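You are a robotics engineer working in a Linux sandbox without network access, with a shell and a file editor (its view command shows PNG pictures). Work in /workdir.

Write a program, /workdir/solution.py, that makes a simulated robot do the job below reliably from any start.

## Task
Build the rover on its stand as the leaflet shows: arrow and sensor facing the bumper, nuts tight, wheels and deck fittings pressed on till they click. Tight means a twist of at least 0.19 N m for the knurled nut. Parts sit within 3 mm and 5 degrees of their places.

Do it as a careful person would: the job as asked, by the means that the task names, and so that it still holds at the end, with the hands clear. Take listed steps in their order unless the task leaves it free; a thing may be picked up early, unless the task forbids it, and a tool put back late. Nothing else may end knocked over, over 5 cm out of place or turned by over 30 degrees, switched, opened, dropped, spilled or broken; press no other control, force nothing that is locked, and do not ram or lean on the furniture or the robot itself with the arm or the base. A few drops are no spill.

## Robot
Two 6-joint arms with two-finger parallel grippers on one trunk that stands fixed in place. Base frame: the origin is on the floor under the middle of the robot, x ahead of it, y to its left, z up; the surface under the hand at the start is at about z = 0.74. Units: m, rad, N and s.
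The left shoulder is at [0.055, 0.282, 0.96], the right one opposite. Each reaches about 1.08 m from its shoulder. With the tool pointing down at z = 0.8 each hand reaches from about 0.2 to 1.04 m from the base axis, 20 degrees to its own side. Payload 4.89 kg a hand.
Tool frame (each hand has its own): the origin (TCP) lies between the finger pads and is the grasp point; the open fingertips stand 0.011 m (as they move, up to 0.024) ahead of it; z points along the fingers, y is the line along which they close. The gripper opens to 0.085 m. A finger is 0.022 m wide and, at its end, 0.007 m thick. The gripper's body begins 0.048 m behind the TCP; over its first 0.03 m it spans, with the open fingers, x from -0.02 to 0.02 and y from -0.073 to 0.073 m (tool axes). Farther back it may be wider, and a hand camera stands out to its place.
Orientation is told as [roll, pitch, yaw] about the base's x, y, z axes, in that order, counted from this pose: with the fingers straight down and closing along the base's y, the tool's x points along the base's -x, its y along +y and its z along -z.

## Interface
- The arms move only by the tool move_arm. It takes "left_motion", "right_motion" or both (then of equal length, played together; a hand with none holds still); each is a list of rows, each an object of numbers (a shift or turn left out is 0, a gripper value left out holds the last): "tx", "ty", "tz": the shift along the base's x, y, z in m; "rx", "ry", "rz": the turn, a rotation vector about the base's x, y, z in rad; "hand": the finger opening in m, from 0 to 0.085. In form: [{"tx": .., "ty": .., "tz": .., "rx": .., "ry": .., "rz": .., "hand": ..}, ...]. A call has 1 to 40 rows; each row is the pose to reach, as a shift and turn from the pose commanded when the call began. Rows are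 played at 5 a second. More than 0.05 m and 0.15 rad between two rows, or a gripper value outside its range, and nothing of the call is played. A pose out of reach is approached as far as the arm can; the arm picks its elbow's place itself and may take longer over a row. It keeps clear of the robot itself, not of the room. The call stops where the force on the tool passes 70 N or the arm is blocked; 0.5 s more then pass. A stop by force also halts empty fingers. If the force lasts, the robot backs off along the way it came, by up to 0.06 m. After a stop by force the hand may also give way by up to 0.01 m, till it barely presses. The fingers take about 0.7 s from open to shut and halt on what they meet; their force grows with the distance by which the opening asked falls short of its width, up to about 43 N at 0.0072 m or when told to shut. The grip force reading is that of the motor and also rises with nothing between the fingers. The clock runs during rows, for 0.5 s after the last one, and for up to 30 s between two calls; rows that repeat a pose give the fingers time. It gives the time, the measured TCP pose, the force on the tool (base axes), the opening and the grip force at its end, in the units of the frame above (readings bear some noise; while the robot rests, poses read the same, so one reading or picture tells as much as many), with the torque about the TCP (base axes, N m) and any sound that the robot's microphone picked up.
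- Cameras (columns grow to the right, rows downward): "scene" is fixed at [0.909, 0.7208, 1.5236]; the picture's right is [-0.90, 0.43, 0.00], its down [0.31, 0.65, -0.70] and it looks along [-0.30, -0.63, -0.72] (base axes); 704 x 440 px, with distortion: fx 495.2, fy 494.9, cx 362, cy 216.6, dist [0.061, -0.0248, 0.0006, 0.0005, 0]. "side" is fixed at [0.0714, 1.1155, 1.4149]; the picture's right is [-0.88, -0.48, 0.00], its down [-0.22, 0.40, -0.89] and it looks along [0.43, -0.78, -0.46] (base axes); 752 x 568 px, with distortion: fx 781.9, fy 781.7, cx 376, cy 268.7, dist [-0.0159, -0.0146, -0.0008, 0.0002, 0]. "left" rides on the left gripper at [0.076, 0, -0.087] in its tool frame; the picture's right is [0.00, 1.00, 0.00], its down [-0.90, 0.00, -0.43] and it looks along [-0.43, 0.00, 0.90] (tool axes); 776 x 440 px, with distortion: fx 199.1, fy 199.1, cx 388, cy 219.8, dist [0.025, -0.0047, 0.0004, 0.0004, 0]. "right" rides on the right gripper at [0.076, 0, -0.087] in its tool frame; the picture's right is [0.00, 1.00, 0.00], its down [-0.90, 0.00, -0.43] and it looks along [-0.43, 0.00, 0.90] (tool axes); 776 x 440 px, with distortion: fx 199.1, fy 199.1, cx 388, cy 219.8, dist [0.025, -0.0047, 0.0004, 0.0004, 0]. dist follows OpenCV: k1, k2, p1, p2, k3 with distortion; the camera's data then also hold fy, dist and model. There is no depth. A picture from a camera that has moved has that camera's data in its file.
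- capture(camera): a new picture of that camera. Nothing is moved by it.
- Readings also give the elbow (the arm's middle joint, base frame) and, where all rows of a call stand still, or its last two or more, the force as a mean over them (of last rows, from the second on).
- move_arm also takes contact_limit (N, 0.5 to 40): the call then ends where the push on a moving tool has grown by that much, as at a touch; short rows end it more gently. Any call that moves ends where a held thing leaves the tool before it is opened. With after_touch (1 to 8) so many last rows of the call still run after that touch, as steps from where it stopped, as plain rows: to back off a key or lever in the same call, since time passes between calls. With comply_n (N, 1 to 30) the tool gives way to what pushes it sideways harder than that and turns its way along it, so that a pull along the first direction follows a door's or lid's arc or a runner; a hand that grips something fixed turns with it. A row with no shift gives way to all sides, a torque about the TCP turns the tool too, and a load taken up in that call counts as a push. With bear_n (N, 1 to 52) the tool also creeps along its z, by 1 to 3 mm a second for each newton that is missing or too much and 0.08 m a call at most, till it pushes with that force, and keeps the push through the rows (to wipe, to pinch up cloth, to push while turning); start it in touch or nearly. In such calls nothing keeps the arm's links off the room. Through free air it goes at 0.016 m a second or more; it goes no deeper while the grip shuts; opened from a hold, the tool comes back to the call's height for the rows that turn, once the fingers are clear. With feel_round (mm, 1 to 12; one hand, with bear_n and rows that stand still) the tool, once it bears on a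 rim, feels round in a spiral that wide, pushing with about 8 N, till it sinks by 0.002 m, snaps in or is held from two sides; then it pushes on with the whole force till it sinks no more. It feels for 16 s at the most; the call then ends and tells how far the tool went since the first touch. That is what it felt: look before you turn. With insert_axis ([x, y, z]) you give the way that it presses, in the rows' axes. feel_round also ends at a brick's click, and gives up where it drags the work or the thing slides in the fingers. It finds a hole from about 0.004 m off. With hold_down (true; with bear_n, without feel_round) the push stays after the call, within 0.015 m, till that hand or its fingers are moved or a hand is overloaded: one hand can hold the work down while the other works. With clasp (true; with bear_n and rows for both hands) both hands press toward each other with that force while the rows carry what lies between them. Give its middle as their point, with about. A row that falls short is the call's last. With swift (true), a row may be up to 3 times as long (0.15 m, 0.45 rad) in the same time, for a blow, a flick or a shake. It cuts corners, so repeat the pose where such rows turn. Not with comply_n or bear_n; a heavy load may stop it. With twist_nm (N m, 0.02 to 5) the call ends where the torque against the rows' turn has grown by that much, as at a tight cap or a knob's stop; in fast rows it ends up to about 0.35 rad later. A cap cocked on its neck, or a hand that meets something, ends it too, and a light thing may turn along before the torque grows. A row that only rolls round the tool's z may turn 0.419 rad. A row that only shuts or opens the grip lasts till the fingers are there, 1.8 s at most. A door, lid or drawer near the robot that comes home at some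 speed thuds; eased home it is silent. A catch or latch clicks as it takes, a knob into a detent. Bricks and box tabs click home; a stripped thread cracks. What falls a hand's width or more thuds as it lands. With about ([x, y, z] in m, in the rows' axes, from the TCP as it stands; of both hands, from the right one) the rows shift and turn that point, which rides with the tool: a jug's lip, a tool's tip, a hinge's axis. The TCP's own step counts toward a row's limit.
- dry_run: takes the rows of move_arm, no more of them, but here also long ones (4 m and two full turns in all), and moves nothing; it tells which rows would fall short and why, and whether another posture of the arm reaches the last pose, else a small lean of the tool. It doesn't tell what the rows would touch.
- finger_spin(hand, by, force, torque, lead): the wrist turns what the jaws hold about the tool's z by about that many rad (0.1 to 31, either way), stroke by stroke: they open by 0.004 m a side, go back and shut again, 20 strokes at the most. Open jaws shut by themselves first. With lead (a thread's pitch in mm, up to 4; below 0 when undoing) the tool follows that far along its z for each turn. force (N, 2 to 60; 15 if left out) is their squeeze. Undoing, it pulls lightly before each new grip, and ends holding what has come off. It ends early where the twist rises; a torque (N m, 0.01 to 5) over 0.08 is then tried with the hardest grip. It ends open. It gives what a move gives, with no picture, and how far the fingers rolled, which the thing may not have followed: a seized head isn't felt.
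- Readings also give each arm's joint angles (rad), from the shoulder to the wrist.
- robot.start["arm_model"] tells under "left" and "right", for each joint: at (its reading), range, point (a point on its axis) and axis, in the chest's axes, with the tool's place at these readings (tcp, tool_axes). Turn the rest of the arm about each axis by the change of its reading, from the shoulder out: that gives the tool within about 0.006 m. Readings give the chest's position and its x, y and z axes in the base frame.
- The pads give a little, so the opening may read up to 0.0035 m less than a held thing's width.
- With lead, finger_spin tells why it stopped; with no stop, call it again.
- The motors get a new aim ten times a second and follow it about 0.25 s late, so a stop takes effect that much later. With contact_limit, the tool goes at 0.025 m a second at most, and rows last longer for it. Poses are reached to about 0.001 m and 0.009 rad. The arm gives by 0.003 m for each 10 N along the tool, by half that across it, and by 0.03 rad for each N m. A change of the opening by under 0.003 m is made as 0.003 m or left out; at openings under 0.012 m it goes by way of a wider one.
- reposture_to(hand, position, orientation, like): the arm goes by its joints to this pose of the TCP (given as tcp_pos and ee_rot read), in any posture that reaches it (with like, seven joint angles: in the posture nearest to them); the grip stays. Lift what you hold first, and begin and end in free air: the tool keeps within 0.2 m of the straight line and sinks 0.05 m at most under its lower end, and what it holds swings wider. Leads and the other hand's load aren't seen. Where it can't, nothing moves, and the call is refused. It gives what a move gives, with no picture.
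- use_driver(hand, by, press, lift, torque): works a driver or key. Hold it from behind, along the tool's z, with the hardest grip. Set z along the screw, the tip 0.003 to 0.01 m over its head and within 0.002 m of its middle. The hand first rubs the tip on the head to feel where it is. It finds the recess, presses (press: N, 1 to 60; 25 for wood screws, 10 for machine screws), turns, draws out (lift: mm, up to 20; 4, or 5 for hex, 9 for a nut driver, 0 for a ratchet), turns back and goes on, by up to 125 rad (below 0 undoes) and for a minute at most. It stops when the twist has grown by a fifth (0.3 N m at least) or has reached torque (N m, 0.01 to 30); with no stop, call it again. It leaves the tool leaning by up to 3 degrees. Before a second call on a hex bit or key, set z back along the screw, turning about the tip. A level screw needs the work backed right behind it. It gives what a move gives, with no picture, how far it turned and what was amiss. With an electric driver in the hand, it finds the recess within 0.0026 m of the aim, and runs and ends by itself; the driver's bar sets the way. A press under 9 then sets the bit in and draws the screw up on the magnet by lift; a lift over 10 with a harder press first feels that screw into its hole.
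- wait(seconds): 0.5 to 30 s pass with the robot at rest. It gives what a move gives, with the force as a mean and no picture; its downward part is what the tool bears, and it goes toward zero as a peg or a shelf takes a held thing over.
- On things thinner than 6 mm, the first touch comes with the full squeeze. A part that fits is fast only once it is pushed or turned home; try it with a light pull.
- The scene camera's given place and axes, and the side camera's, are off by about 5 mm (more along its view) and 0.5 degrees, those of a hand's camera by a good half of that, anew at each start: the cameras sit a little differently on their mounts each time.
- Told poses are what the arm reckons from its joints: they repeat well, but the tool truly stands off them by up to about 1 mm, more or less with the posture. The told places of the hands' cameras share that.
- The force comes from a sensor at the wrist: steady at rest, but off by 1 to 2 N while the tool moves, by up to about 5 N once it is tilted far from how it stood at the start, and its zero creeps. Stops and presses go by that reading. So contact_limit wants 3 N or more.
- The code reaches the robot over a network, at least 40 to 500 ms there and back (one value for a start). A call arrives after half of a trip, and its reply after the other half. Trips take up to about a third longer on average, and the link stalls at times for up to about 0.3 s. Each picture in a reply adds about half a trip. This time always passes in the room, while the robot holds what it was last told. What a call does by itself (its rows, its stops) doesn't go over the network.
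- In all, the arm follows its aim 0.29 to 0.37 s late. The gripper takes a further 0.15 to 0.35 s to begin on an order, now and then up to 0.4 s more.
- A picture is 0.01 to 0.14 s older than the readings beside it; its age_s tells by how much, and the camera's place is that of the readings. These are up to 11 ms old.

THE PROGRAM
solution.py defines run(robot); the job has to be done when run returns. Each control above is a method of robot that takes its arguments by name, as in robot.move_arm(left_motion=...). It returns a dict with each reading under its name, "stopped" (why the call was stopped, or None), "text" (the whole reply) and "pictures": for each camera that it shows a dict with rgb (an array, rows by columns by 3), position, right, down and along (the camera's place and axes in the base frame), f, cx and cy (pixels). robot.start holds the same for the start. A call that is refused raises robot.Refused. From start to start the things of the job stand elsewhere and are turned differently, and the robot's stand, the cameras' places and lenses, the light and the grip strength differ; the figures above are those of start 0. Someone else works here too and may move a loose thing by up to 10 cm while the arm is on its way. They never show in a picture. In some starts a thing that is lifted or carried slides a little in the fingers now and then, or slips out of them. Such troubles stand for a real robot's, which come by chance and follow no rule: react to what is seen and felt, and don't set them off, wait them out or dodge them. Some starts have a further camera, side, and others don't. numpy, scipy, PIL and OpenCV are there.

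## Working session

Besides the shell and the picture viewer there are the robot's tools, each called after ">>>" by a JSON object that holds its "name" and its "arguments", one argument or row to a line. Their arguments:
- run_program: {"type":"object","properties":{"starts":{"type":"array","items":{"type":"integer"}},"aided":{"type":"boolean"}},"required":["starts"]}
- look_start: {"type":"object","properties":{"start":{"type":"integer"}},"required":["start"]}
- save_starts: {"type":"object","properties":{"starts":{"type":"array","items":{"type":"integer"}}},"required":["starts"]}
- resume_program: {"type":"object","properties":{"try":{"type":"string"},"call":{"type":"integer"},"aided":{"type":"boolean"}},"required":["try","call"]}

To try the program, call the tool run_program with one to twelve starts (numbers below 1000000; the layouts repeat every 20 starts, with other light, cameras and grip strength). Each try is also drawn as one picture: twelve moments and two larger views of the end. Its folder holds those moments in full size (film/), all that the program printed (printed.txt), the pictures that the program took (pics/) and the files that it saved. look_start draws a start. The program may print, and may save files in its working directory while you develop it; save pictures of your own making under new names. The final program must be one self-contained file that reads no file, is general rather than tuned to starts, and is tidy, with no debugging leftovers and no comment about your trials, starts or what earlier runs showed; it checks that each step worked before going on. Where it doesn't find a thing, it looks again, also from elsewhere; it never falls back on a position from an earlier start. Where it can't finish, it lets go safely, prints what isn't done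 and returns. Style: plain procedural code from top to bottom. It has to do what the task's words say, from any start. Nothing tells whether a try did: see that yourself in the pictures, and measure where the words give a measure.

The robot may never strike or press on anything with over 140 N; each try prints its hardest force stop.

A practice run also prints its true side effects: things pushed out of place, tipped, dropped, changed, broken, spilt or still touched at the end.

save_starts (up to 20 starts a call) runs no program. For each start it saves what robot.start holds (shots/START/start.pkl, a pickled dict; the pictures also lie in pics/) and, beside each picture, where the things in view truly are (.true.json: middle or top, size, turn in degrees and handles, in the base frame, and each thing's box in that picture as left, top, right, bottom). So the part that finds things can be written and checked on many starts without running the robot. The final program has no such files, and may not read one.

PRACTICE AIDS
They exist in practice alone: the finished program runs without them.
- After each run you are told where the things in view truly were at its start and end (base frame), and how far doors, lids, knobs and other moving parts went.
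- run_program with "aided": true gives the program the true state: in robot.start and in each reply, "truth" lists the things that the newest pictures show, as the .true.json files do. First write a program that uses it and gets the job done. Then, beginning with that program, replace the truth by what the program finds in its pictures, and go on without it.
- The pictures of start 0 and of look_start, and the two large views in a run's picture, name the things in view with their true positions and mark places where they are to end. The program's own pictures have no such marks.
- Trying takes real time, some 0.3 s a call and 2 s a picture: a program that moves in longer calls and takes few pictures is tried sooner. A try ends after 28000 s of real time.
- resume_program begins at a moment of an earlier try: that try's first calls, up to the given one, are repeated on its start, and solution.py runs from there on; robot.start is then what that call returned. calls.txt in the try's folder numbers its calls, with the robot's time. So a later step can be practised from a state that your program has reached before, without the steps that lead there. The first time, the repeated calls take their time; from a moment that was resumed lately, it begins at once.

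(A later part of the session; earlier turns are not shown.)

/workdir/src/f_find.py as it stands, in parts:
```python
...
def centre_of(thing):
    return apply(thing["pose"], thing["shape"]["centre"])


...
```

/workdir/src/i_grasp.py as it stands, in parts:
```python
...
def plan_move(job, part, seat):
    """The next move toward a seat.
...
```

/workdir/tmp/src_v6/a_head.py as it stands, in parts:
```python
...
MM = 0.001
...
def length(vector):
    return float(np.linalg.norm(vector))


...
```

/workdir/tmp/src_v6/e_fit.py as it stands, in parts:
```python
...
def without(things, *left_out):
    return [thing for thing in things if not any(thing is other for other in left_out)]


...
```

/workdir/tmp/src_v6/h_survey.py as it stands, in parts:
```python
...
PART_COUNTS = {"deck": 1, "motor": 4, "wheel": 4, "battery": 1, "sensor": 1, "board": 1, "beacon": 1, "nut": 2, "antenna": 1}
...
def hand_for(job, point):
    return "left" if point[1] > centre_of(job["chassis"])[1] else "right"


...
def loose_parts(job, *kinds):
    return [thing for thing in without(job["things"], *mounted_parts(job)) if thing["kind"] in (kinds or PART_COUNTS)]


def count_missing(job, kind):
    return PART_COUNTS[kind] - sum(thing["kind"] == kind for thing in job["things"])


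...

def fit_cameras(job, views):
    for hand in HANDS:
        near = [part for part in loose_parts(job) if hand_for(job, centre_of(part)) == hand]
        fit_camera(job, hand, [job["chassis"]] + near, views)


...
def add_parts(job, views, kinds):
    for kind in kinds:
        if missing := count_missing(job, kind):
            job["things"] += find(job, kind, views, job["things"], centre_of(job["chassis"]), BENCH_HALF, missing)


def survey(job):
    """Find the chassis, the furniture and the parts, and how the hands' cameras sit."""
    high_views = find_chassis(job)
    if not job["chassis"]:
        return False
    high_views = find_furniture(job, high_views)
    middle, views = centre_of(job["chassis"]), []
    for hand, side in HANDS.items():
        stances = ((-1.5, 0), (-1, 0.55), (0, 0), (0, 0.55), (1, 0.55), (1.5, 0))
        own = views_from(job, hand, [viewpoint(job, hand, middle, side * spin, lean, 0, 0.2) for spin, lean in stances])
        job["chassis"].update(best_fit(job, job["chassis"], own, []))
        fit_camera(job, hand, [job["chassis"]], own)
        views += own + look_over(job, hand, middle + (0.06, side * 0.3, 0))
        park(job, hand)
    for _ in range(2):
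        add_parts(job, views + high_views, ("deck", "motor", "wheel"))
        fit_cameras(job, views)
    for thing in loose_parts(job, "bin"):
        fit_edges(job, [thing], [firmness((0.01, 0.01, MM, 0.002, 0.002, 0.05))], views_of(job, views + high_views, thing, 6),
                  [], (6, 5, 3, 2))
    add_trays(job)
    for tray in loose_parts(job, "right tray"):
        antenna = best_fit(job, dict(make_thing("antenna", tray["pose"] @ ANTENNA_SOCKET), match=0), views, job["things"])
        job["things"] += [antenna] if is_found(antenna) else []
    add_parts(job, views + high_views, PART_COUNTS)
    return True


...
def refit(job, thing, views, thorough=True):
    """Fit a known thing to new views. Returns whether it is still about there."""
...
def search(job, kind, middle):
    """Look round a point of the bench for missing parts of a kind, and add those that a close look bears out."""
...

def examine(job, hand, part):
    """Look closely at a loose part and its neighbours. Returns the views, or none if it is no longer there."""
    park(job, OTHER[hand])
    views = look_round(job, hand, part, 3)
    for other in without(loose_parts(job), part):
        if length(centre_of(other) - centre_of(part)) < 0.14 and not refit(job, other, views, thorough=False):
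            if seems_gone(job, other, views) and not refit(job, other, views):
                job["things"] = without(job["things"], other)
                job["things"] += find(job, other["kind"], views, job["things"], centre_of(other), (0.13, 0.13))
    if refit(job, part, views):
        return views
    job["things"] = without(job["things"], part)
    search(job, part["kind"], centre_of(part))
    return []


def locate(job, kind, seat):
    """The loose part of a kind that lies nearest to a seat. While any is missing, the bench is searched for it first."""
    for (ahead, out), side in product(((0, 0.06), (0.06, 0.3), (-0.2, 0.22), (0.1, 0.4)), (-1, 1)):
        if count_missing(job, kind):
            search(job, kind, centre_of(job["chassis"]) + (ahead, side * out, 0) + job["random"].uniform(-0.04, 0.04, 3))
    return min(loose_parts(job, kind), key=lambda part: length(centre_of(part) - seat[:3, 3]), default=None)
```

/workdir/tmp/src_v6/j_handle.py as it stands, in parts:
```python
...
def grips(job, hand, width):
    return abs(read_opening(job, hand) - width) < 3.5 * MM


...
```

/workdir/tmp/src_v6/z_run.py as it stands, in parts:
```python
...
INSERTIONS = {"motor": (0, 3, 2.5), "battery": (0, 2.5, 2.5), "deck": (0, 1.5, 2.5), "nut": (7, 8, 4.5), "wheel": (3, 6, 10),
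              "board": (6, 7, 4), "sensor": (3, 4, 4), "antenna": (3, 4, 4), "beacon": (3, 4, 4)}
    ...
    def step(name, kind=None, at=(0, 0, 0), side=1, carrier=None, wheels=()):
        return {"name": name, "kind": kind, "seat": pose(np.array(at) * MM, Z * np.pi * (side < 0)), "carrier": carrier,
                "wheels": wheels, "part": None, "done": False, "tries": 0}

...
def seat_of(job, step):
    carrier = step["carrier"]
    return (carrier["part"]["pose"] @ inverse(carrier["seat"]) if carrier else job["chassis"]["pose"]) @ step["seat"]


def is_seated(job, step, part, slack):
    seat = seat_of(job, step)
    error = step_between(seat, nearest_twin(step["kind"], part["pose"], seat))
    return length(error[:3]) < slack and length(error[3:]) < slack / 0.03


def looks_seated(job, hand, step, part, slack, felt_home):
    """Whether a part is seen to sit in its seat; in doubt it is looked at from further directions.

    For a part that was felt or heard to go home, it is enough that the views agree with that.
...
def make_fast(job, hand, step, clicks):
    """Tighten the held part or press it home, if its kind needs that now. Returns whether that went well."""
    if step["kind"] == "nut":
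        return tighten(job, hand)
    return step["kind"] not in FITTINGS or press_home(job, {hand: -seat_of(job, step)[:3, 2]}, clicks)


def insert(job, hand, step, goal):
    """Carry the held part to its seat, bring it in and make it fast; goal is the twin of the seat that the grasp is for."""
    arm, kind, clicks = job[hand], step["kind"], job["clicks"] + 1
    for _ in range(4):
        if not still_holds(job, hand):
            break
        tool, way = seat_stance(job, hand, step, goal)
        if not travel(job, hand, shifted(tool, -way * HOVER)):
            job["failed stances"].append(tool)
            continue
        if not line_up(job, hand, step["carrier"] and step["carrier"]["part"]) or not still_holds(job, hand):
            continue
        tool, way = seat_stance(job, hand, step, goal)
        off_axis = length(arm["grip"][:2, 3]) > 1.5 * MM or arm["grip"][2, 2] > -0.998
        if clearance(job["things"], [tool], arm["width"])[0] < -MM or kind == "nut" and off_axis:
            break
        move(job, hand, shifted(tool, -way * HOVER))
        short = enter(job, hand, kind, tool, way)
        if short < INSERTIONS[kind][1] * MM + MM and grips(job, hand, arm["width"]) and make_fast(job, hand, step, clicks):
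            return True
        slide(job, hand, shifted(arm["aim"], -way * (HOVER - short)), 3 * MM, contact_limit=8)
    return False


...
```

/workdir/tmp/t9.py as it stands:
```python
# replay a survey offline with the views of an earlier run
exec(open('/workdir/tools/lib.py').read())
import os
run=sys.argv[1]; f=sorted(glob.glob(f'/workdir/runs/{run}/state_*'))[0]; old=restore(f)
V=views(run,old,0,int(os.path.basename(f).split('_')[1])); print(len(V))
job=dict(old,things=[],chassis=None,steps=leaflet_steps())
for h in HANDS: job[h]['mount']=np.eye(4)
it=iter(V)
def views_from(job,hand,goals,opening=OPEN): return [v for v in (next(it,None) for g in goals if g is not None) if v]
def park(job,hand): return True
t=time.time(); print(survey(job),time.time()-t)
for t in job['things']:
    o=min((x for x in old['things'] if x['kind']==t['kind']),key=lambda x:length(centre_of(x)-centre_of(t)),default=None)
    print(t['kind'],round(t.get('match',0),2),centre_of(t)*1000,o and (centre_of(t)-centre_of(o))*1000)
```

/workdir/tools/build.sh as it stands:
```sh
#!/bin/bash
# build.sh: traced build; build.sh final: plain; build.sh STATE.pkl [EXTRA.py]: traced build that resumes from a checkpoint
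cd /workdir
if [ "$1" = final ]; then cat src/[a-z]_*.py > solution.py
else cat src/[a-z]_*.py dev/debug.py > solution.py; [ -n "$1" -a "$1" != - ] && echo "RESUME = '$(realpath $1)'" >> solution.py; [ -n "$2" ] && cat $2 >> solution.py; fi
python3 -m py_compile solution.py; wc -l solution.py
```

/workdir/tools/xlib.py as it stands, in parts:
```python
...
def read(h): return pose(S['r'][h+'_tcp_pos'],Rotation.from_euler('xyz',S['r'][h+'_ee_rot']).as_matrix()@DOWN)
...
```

```bash
cd /workdir && grep -h " survey " runs/02[12]_*/trace.txt | sed 's/left tray:0.00//; s/right tray:0.00//; s/walls:0.00//; s/motor:/m/g; s/wheel:/w/g' | cut -c10-230; export OMP_NUM_THREADS=1 OPENBLAS_NUM_THREADS=1; python3 tmp/t9.py 022_start309
```

```text
urvey chassis:0.97 leaflet:0.66 bin:0.55  deck:1.49 m1.11 m1.04 m0.98 m0.94 w1.18 w1.08 w1.06 w1.04   antenna:0.92 battery:1.32 sensor:0.74 board:1.03 beacon:1.15 nut:0.99 nut:0.87 [701.3  39.2 766.2][-0.  -0.  -0.1]
survey chassis:1.06 leaflet:0.64 bin:0.63  deck:1.40 m1.17 m1.13 m1.10 m1.06 w1.24 w1.22 w1.14 w1.14   antenna:1.05 battery:1.27 sensor:1.09 board:1.14 beacon:1.10 nut:1.27 nut:1.23 [649.8  -9.6 765.1][0.  0.2 0. ]
urvey chassis:0.91 leaflet:0.93 bin:0.61  deck:1.03 m0.87 m0.86 m0.83 m0.77 w0.86 w0.85 w0.76 w0.75   antenna:1.05 battery:1.26 sensor:1.13 board:1.07 beacon:1.23 nut:1.01 nut:0.84 [599.5  90.7 765.5][0.1 0.2 0.1]
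urvey chassis:0.82 leaflet:0.59 bin:0.66  deck:1.46 m1.14 m1.03 m1.03 m0.99 w1.13 w1.11 w1.06 w1.06   antenna:1.01 battery:1.25 sensor:1.03 board:1.14 beacon:1.17 nut:1.18 nut:1.06 [650.3  40.3 765. ][-0.1  0.1 -0. ]
urvey chassis:0.96 leaflet:0.93 bin:0.59  deck:0.80 m1.19 m1.05 m0.88 m0.82 w1.07 w1.04 w0.94 w0.81   antenna:1.14 battery:1.28 sensor:1.27 board:1.17 beacon:0.87 nut:1.13 nut:1.06 [650.  140.4 765.6][0.  0.1 0. ]
urvey chassis:0.81 leaflet:0.96 bin:0.59  deck:1.23 m1.10 m1.05 m1.04 m1.00 w1.04 w1.04 w1.02 w0.92   antenna:1.03 battery:1.30 sensor:1.22 board:1.08 beacon:1.24 nut:1.21 nut:1.11 [700.2  89.9 765.5][-0.   0.1 -0. ]
survey chassis:0.88 leaflet:1.01 bin:0.59  deck:1.29 m1.01 m0.94 m0.85 m0.82 w1.07 w1.04 w0.91 w0.82   antenna:1.09 battery:1.35 sensor:1.20 board:1.16 beacon:1.18 nut:1.26 nut:1.15 [700.2  39.8 765.5][ 0.   0.1 -0.1]
survey chassis:0.97 leaflet:0.99 bin:0.62  deck:0.83 m1.04 m1.00 m0.83 m0.75 w1.14 w1.04 w0.75 w0.68   antenna:1.10 battery:1.28 sensor:0.65 board:1.02 beacon:1.07 nut:1.34 nut:1.20 [599.6 -10.5 765. ][-0.   0.3 -0.1]
survey chassis:0.90 leaflet:0.92 bin:0.61  deck:1.42 m1.11 m1.11 m1.11 m1.05 w1.25 w1.17 w1.11 w1.09   antenna:0.93 battery:1.37 sensor:1.16 board:1.11 beacon:1.14 nut:1.22 nut:0.79 [701.   40.2 766.1][ 0.   0.1 -0. ]
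urvey chassis:0.99 leaflet:1.04 bin:0.60  deck:1.39 m1.14 m1.05 m1.00 m0.96 w1.19 w1.15 w1.12 w1.08   antenna:0.92 battery:1.25 sensor:1.05 board:1.01 beacon:1.21 nut:1.08 nut:1.05 [749.8 -59.3 764.2][-0.2  0.3  0.1]
urvey chassis:0.74 leaflet:1.06 bin:0.59  deck:1.01 m0.96 m0.88 m0.88 m0.78 w0.90 w0.88 w0.86 w0.85   antenna:0.95 battery:1.24 sensor:1.22 board:1.05 beacon:1.04 nut:1.11 nut:1.03 [699.5  39.3 764.7][-0.   0.3 -0. ]
survey chassis:0.88 leaflet:1.07 bin:0.65  deck:0.93 m1.14 m1.05 m1.01 m1.00 w1.11 w1.05 w1.03 w1.02   antenna:1.09 battery:1.33 sensor:1.25 board:0.91 beacon:1.10 nut:1.19 nut:1.15 [750.4  89.9 765.6][0. 0. 0.]
survey chassis:1.09 leaflet:1.12 bin:0.64  deck:1.38 m1.12 m1.08 m1.02 m0.97 w1.18 w1.11 w1.10 w1.00   antenna:1.08 battery:1.18 sensor:1.24 board:1.16 beacon:1.23 nut:1.06 nut:1.00 [649.5  90.7 765.2][0. 0. 0.]
survey chassis:0.94 leaflet:1.13 bin:0.68  deck:0.93 m0.96 m0.93 m0.91 m0.91 w1.01 w0.97 w0.97 w0.93   antenna:1.08 battery:1.37 sensor:1.14 board:1.14 beacon:1.17 nut:1.24 nut:1.20 [600.2  -9.8 765.8][-0.   0.2 -0. ]
urvey chassis:1.14 leaflet:1.05 bin:0.72  deck:0.96 m1.11 m1.06 m1.03 m1.00 w1.21 w1.16 w1.14 w1.14   antenna:1.03 battery:1.29 sensor:1.20 board:1.05 beacon:1.24 nut:1.18 nut:1.10 [700.4 140.4 766.5][ 0.1  0.1 -0. ]
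survey chassis:0.85 leaflet:0.93 bin:0.62  deck:0.80 m0.94 m0.89 m0.89 m0.82 w1.17 w1.11 w0.84 w0.72   antenna:1.10 battery:1.27 sensor:1.25 board:1.12 beacon:1.22 nut:1.16 nut:1.04 [699.8  40.2 765.4][-0.   0.3  0. ]
urvey chassis:1.17 leaflet:0.97 bin:0.64  deck:1.26 m1.11 m1.06 m0.97 m0.97 w1.17 w1.10 w1.09 w1.09   antenna:1.09 battery:1.31 sensor:1.17 board:1.14 beacon:1.24 nut:1.16 nut:0.79 [700.4  40.3 766. ][ 0.1  0.1 -0. ]
urvey chassis:0.87 leaflet:1.21 bin:0.59  deck:1.02 m1.10 m1.05 m1.04 m0.98 w1.18 w1.16 w1.09 w1.03   antenna:0.94 battery:1.25 sensor:0.96 board:1.02 beacon:0.88 nut:1.08 nut:0.95 [649.9 140.1 765.8][-0.1  0.2  0. ]
survey chassis:1.08 leaflet:1.15 bin:0.61  deck:1.36 m1.03 m1.03 m1.01 m0.95 w1.10 w1.01 w1.01 w0.94   antenna:1.09 battery:1.24 sensor:1.19 board:1.16 beacon:1.11 nut:1.18 nut:1.11 [650.2  39.4 764.8][-0.1  0.1 -0. ]
survey chassis:0.81 leaflet:1.16 bin:0.64  deck:0.89 m1.04 m1.04 m0.88 m0.86 w1.07 w1.00 w0.97 w0.87   antenna:1.00 battery:1.28 sensor:1.14 board:1.09 beacon:1.22 nut:0.97 nut:0.82 [600.1  90.2 765.2][ 0.1  0.1 -0. ]
survey chassis:1.10 leaflet:1.19 bin:0.62  deck:0.78 m1.10 m1.06 m1.02 m0.95 w1.15 w1.14 w1.07 w1.03   antenna:1.02 battery:1.34 board:1.02 beacon:1.21 nut:1.04 nut:0.99 [750.4 -60.  765.3][ 0.   0.1 -0.1]
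survey chassis:0.87 leaflet:0.98 bin:0.57  deck:1.40 m1.13 m1.07 m1.01 m0.96 w1.11 w1.08 w1.07 w0.97   antenna:1.02 battery:1.29 sensor:1.04 board:1.11 beacon:1.20 nut:1.15 nut:1.03 [599.9  40.6 765.3][-0.1  0.2  0. ]
survey chassis:1.02 leaflet:1.08 bin:0.58  deck:0.91 m1.03 m1.00 m0.94 m0.92 w1.24 w1.16 w0.91 w0.81   antenna:0.99 battery:1.24 sensor:1.24 board:1.16 beacon:1.11 nut:1.22 nut:1.04 [700.   41.1 765.4][-0.1  0.1  0.1]
urvey chassis:1.00 leaflet:1.21 bin:0.65  deck:1.48 m1.14 m1.08 m1.06 m0.99 w1.20 w1.17 w1.16 w1.07   antenna:0.97 battery:1.19 sensor:0.92 board:1.01 beacon:1.13 nut:1.23 nut:1.22 [699.3  -9.4 765. ][0.  0.1 0. ]
30
True 55.52219772338867
chassis 1.11 [748.01 -60.02 775.05] [-0.04  0.01  0.02]
leaflet 1.19 [1053.93  -46.87  870.08] [0.08 0.26 0.05]
bin 0.63 [ 980.8  -647.91  780.85] [ 0.1  -0.06 -0.04]
walls 0 [ 682.55 -174.66 1188.18] [ 0.26  0.19 -0.23]
deck 0.79 [871.27 154.06 762.56] [ -8.77 -14.15  12.6 ]
motor 1.1 [797.18 103.95 762.32] [0.   0.01 0.04]
motor 1.06 [712.12 102.54 762.29] [ 0.   -0.    0.03]
motor 1.02 [ 805.29 -241.02  761.96] [ 0.01 -0.    0.05]
motor 0.95 [ 720.08 -240.91  761.94] [ 0.02 -0.    0.05]
wheel 1.14 [ 719.14 -340.36  776.9 ] [ 0.04 -0.01  0.04]
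wheel 1.12 [ 804.33 -340.44  776.9 ] [0.01 0.01 0.05]
wheel 1.05 [794.66 203.39 777.63] [-0.   -0.    0.06]
wheel 1.02 [709.67 202.07 777.75] [-0.03 -0.01  0.09]
left tray 0 [790.4  197.6  744.35] [-0.01  0.01  0.  ]
right tray 0 [ 799.79 -334.76  748.85] [ 0.01 -0.    0.  ]
antenna 1.02 [ 887.99 -390.54  794.37] [-0.01  0.02  0.38]
battery 1.33 [856.7  288.95 761.09] [0.   0.   0.01]
sensor 1.03 [ 885.34 -323.44  787.28] None
board 1.02 [ 872.57 -175.62  757.76] [-0.    0.02  0.06]
beacon 1.22 [ 846.76 -408.66  757.97] [0.   0.01 0.05]
nut 1.05 [ 668.97 -493.62  748.46] [ 0.04 -0.03  0.02]
nut 0.99 [ 873.8  -482.95  756.11] [ 0.09 -0.07 -0.08]
```

```bash
cd /workdir && python3 - <<'E'
def sub(f,a,b,n=1):
    s=open(f).read(); assert s.count(a)==n,(f,a,s.count(a)); open(f,'w').write(s.replace(a,b))
H='src/h_survey.py'
sub(H,'''        fit_cameras(job, views)
    for thing in loose_parts(job, "bin"):''','''        fit_cameras(job, views)
        for part in loose_parts(job):
            refit(job, part, views)
    for thing in loose_parts(job, "bin"):''')
sub(H,'''    add_parts(job, views + high_views, PART_COUNTS)
    return True
''','''    for _ in range(2):
        add_parts(job, views + high_views, PART_COUNTS)
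    for kind in PART_COUNTS:
        search_bench(job, kind)
    return True
''')
sub(H,'''def examine(job, hand, part):''','''def search_bench(job, kind):
    """Search the bench bit by bit, as long as a part of this kind is missing."""
    for (ahead, out), side in product(((0, 0.06), (0.06, 0.3), (-0.2, 0.22), (0.1, 0.4)), (-1, 1)):
        if count_missing(job, kind):
            search(job, kind, centre_of(job["chassis"]) + (ahead, side * out, 0) + job["random"].uniform(-0.04, 0.04, 3))


def find_anew(job, part):
    """Forget where a part seemed to lie, and search round that place."""
    job["things"] = without(job["things"], part)
    search(job, part["kind"], centre_of(part))


def examine(job, hand, part):''')
sub(H,'''    job["things"] = without(job["things"], part)
    search(job, part["kind"], centre_of(part))
    return []
''','''    find_anew(job, part)
    return []
''')
s=open(H).read(); a=s.index('def locate'); s=s[:a].rstrip('\n')+'\n\n\n'; open(H,'w').write(s)
R='src/z_run.py'
sub(R,'''    seat = seat_of(job, step)
    part = locate(job, step["kind"], seat)
    views = part and examine(job, hand_for(job, centre_of(part)), part)
    plan = views and plan_move(job, part, seat)
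''','''    seat = seat_of(job, step)
    search_bench(job, step["kind"])
    part = min(loose_parts(job, step["kind"]), key=lambda part: length(centre_of(part) - seat[:3, 3]), default=None)
    views = part and examine(job, hand_for(job, centre_of(part)), part)
    plan = views and plan_move(job, part, seat)
    if views and not plan:
        find_anew(job, part)
''')
sub(R,'''        if short < INSERTIONS[kind][1] * MM + MM and grips(job, hand, arm["width"]) and make_fast(job, hand, step, clicks):
''','''        is_in = short < INSERTIONS[kind][1] * MM + MM and length(np.cross(arm["aim"][:3, 3] - tool[:3, 3], way)) < 5 * MM
        if is_in and grips(job, hand, arm["width"]) and make_fast(job, hand, step, clicks):
''')
E
tail -c 300 src/h_survey.py | cat -A | tail -5; head -3 src/i_grasp.py; export OMP_NUM_THREADS=1 OPENBLAS_NUM_THREADS=1; (python3 tmp/t9.py 022_start309 > tmp/o1.txt &); python3 tmp/t9.py 022_start303 | cut -c1-80; sleep 3; cat tmp/o1.txt | cut -c1-80
```

```text
        return views$
    find_anew(job, part)$
    return []$
$
$
# ---------------------------------------------------------------- choosing a grasp

# Where a part may be pinched: the middle of the place, its half sizes (mm) and the axis along which the fingers close.
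30
True 60.106940031051636
chassis 0.91 [697.49  40.15 775.12] [-0.02 -0.02 -0.05]
leaflet 0.98 [983.01 141.45 868.83] [-1.04  0.1   0.23]
bin 0.62 [ 929.97 -546.22  782.32] [-0.02 -0.03  0.08]
walls 0 [ 632.43  -77.13 1188.9 ] [0.11 0.97 0.41]
deck 1.52 [781.79 238.52 762.3 ] [0.09 0.09 0.01]
motor 1.06 [ 754.68 -140.85  761.96] [ 0.02 -0.08  0.24]
motor 1.02 [ 670.   -140.85  761.98] [ 0.18 -0.05 -0.12]
motor 1.07 [699.29 202.31 762.79] [-0.22 -0.06  0.15]
motor 1.0 [615.44 216.54 762.48] [ 0.07 -0.04  0.12]
wheel 1.26 [ 755.42 -240.28  777.13] [0.01 0.02 0.  ]
wheel 1.3 [ 668.95 -240.31  777.48] [ 0.01 -0.05  0.06]
wheel 1.13 [714.99 300.6  777.32] [-0.04 -0.12  0.11]
wheel 1.02 [630.91 314.74 777.42] [ 0.   -0.    0.03]
left tray 0 [709.7  295.64 744.35] [ 0.  -0.1  0. ]
right tray 0 [ 749.6  -234.6   748.85] [ 0.03 -0.08  0.  ]
antenna 1.11 [ 837.95 -289.97  793.57] [ 0.01 -0.05 -0.02]
battery 1.28 [656.87 427.92 760.05] [ 0.23 -0.29 -0.26]
sensor 1.21 [ 713.72 -300.21  758.1 ] [0.   0.07 0.17]
board 1.12 [ 836.74 -134.1   764.53] [-0.1   0.17  0.17]
beacon 1.23 [ 630.4  -352.98  758.51] [ 0.04 -0.04  0.  ]
nut 1.16 [ 701.94 -376.22  755.63] [-0.04 -0.01  0.06]
nut 1.04 [ 771.51 -300.05  755.53] [-0.1   0.01  0.07]
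30
True 60.20152997970581
chassis 1.11 [748.01 -60.02 775.07] [-0.05  0.01  0.04]
leaflet 1.19 [1053.93  -46.87  870.08] [0.08 0.26 0.05]
bin 0.63 [ 980.82 -647.9   780.83] [ 0.12 -0.05 -0.06]
walls 0 [ 682.55 -174.66 1188.18] [ 0.26  0.19 -0.23]
deck 1.33 [871.51 153.92 762.14] [ -8.54 -14.29  12.18]
motor 1.12 [797.37 103.66 761.93] [ 0.2  -0.27 -0.34]
motor 1.08 [712.38 102.23 761.9 ] [ 0.26 -0.31 -0.36]
motor 1.06 [ 805.33 -240.93  761.99] [0.05 0.09 0.08]
motor 1.02 [ 720.27 -240.98  762.02] [ 0.2  -0.07  0.13]
wheel 1.27 [ 719.16 -340.37  777.04] [ 0.07 -0.02  0.18]
wheel 1.22 [ 804.36 -340.41  776.9 ] [0.05 0.04 0.05]
wheel 1.06 [794.79 203.18 777.17] [ 0.13 -0.22 -0.4 ]
wheel 1.16 [709.91 202.03 777.25] [ 0.22 -0.05 -0.41]
left tray 0 [790.61 197.31 744.35] [ 0.2  -0.28  0.  ]
right tray 0 [ 800.08 -334.68  748.85] [0.3  0.08 0.  ]
antenna 1.02 [ 888.01 -390.53  794.29] [0.02 0.04 0.3 ]
battery 1.33 [856.65 288.94 761.15] [-0.04 -0.01  0.07]
sensor 0.82 [ 885.95 -323.42  786.28] None
board 1.02 [ 872.65 -175.65  757.74] [ 0.08 -0.01  0.04]
beacon 1.22 [ 846.75 -408.63  758.02] [-0.01  0.04  0.1 ]
nut 1.05 [ 668.96 -493.55  748.59] [0.02 0.04 0.15]
nut 0.98 [ 873.06 -482.13  757.92] [-0.65  0.74  1.73]
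```

```bash
cd /workdir && tools/build.sh
```

```text
2028 solution.py
```

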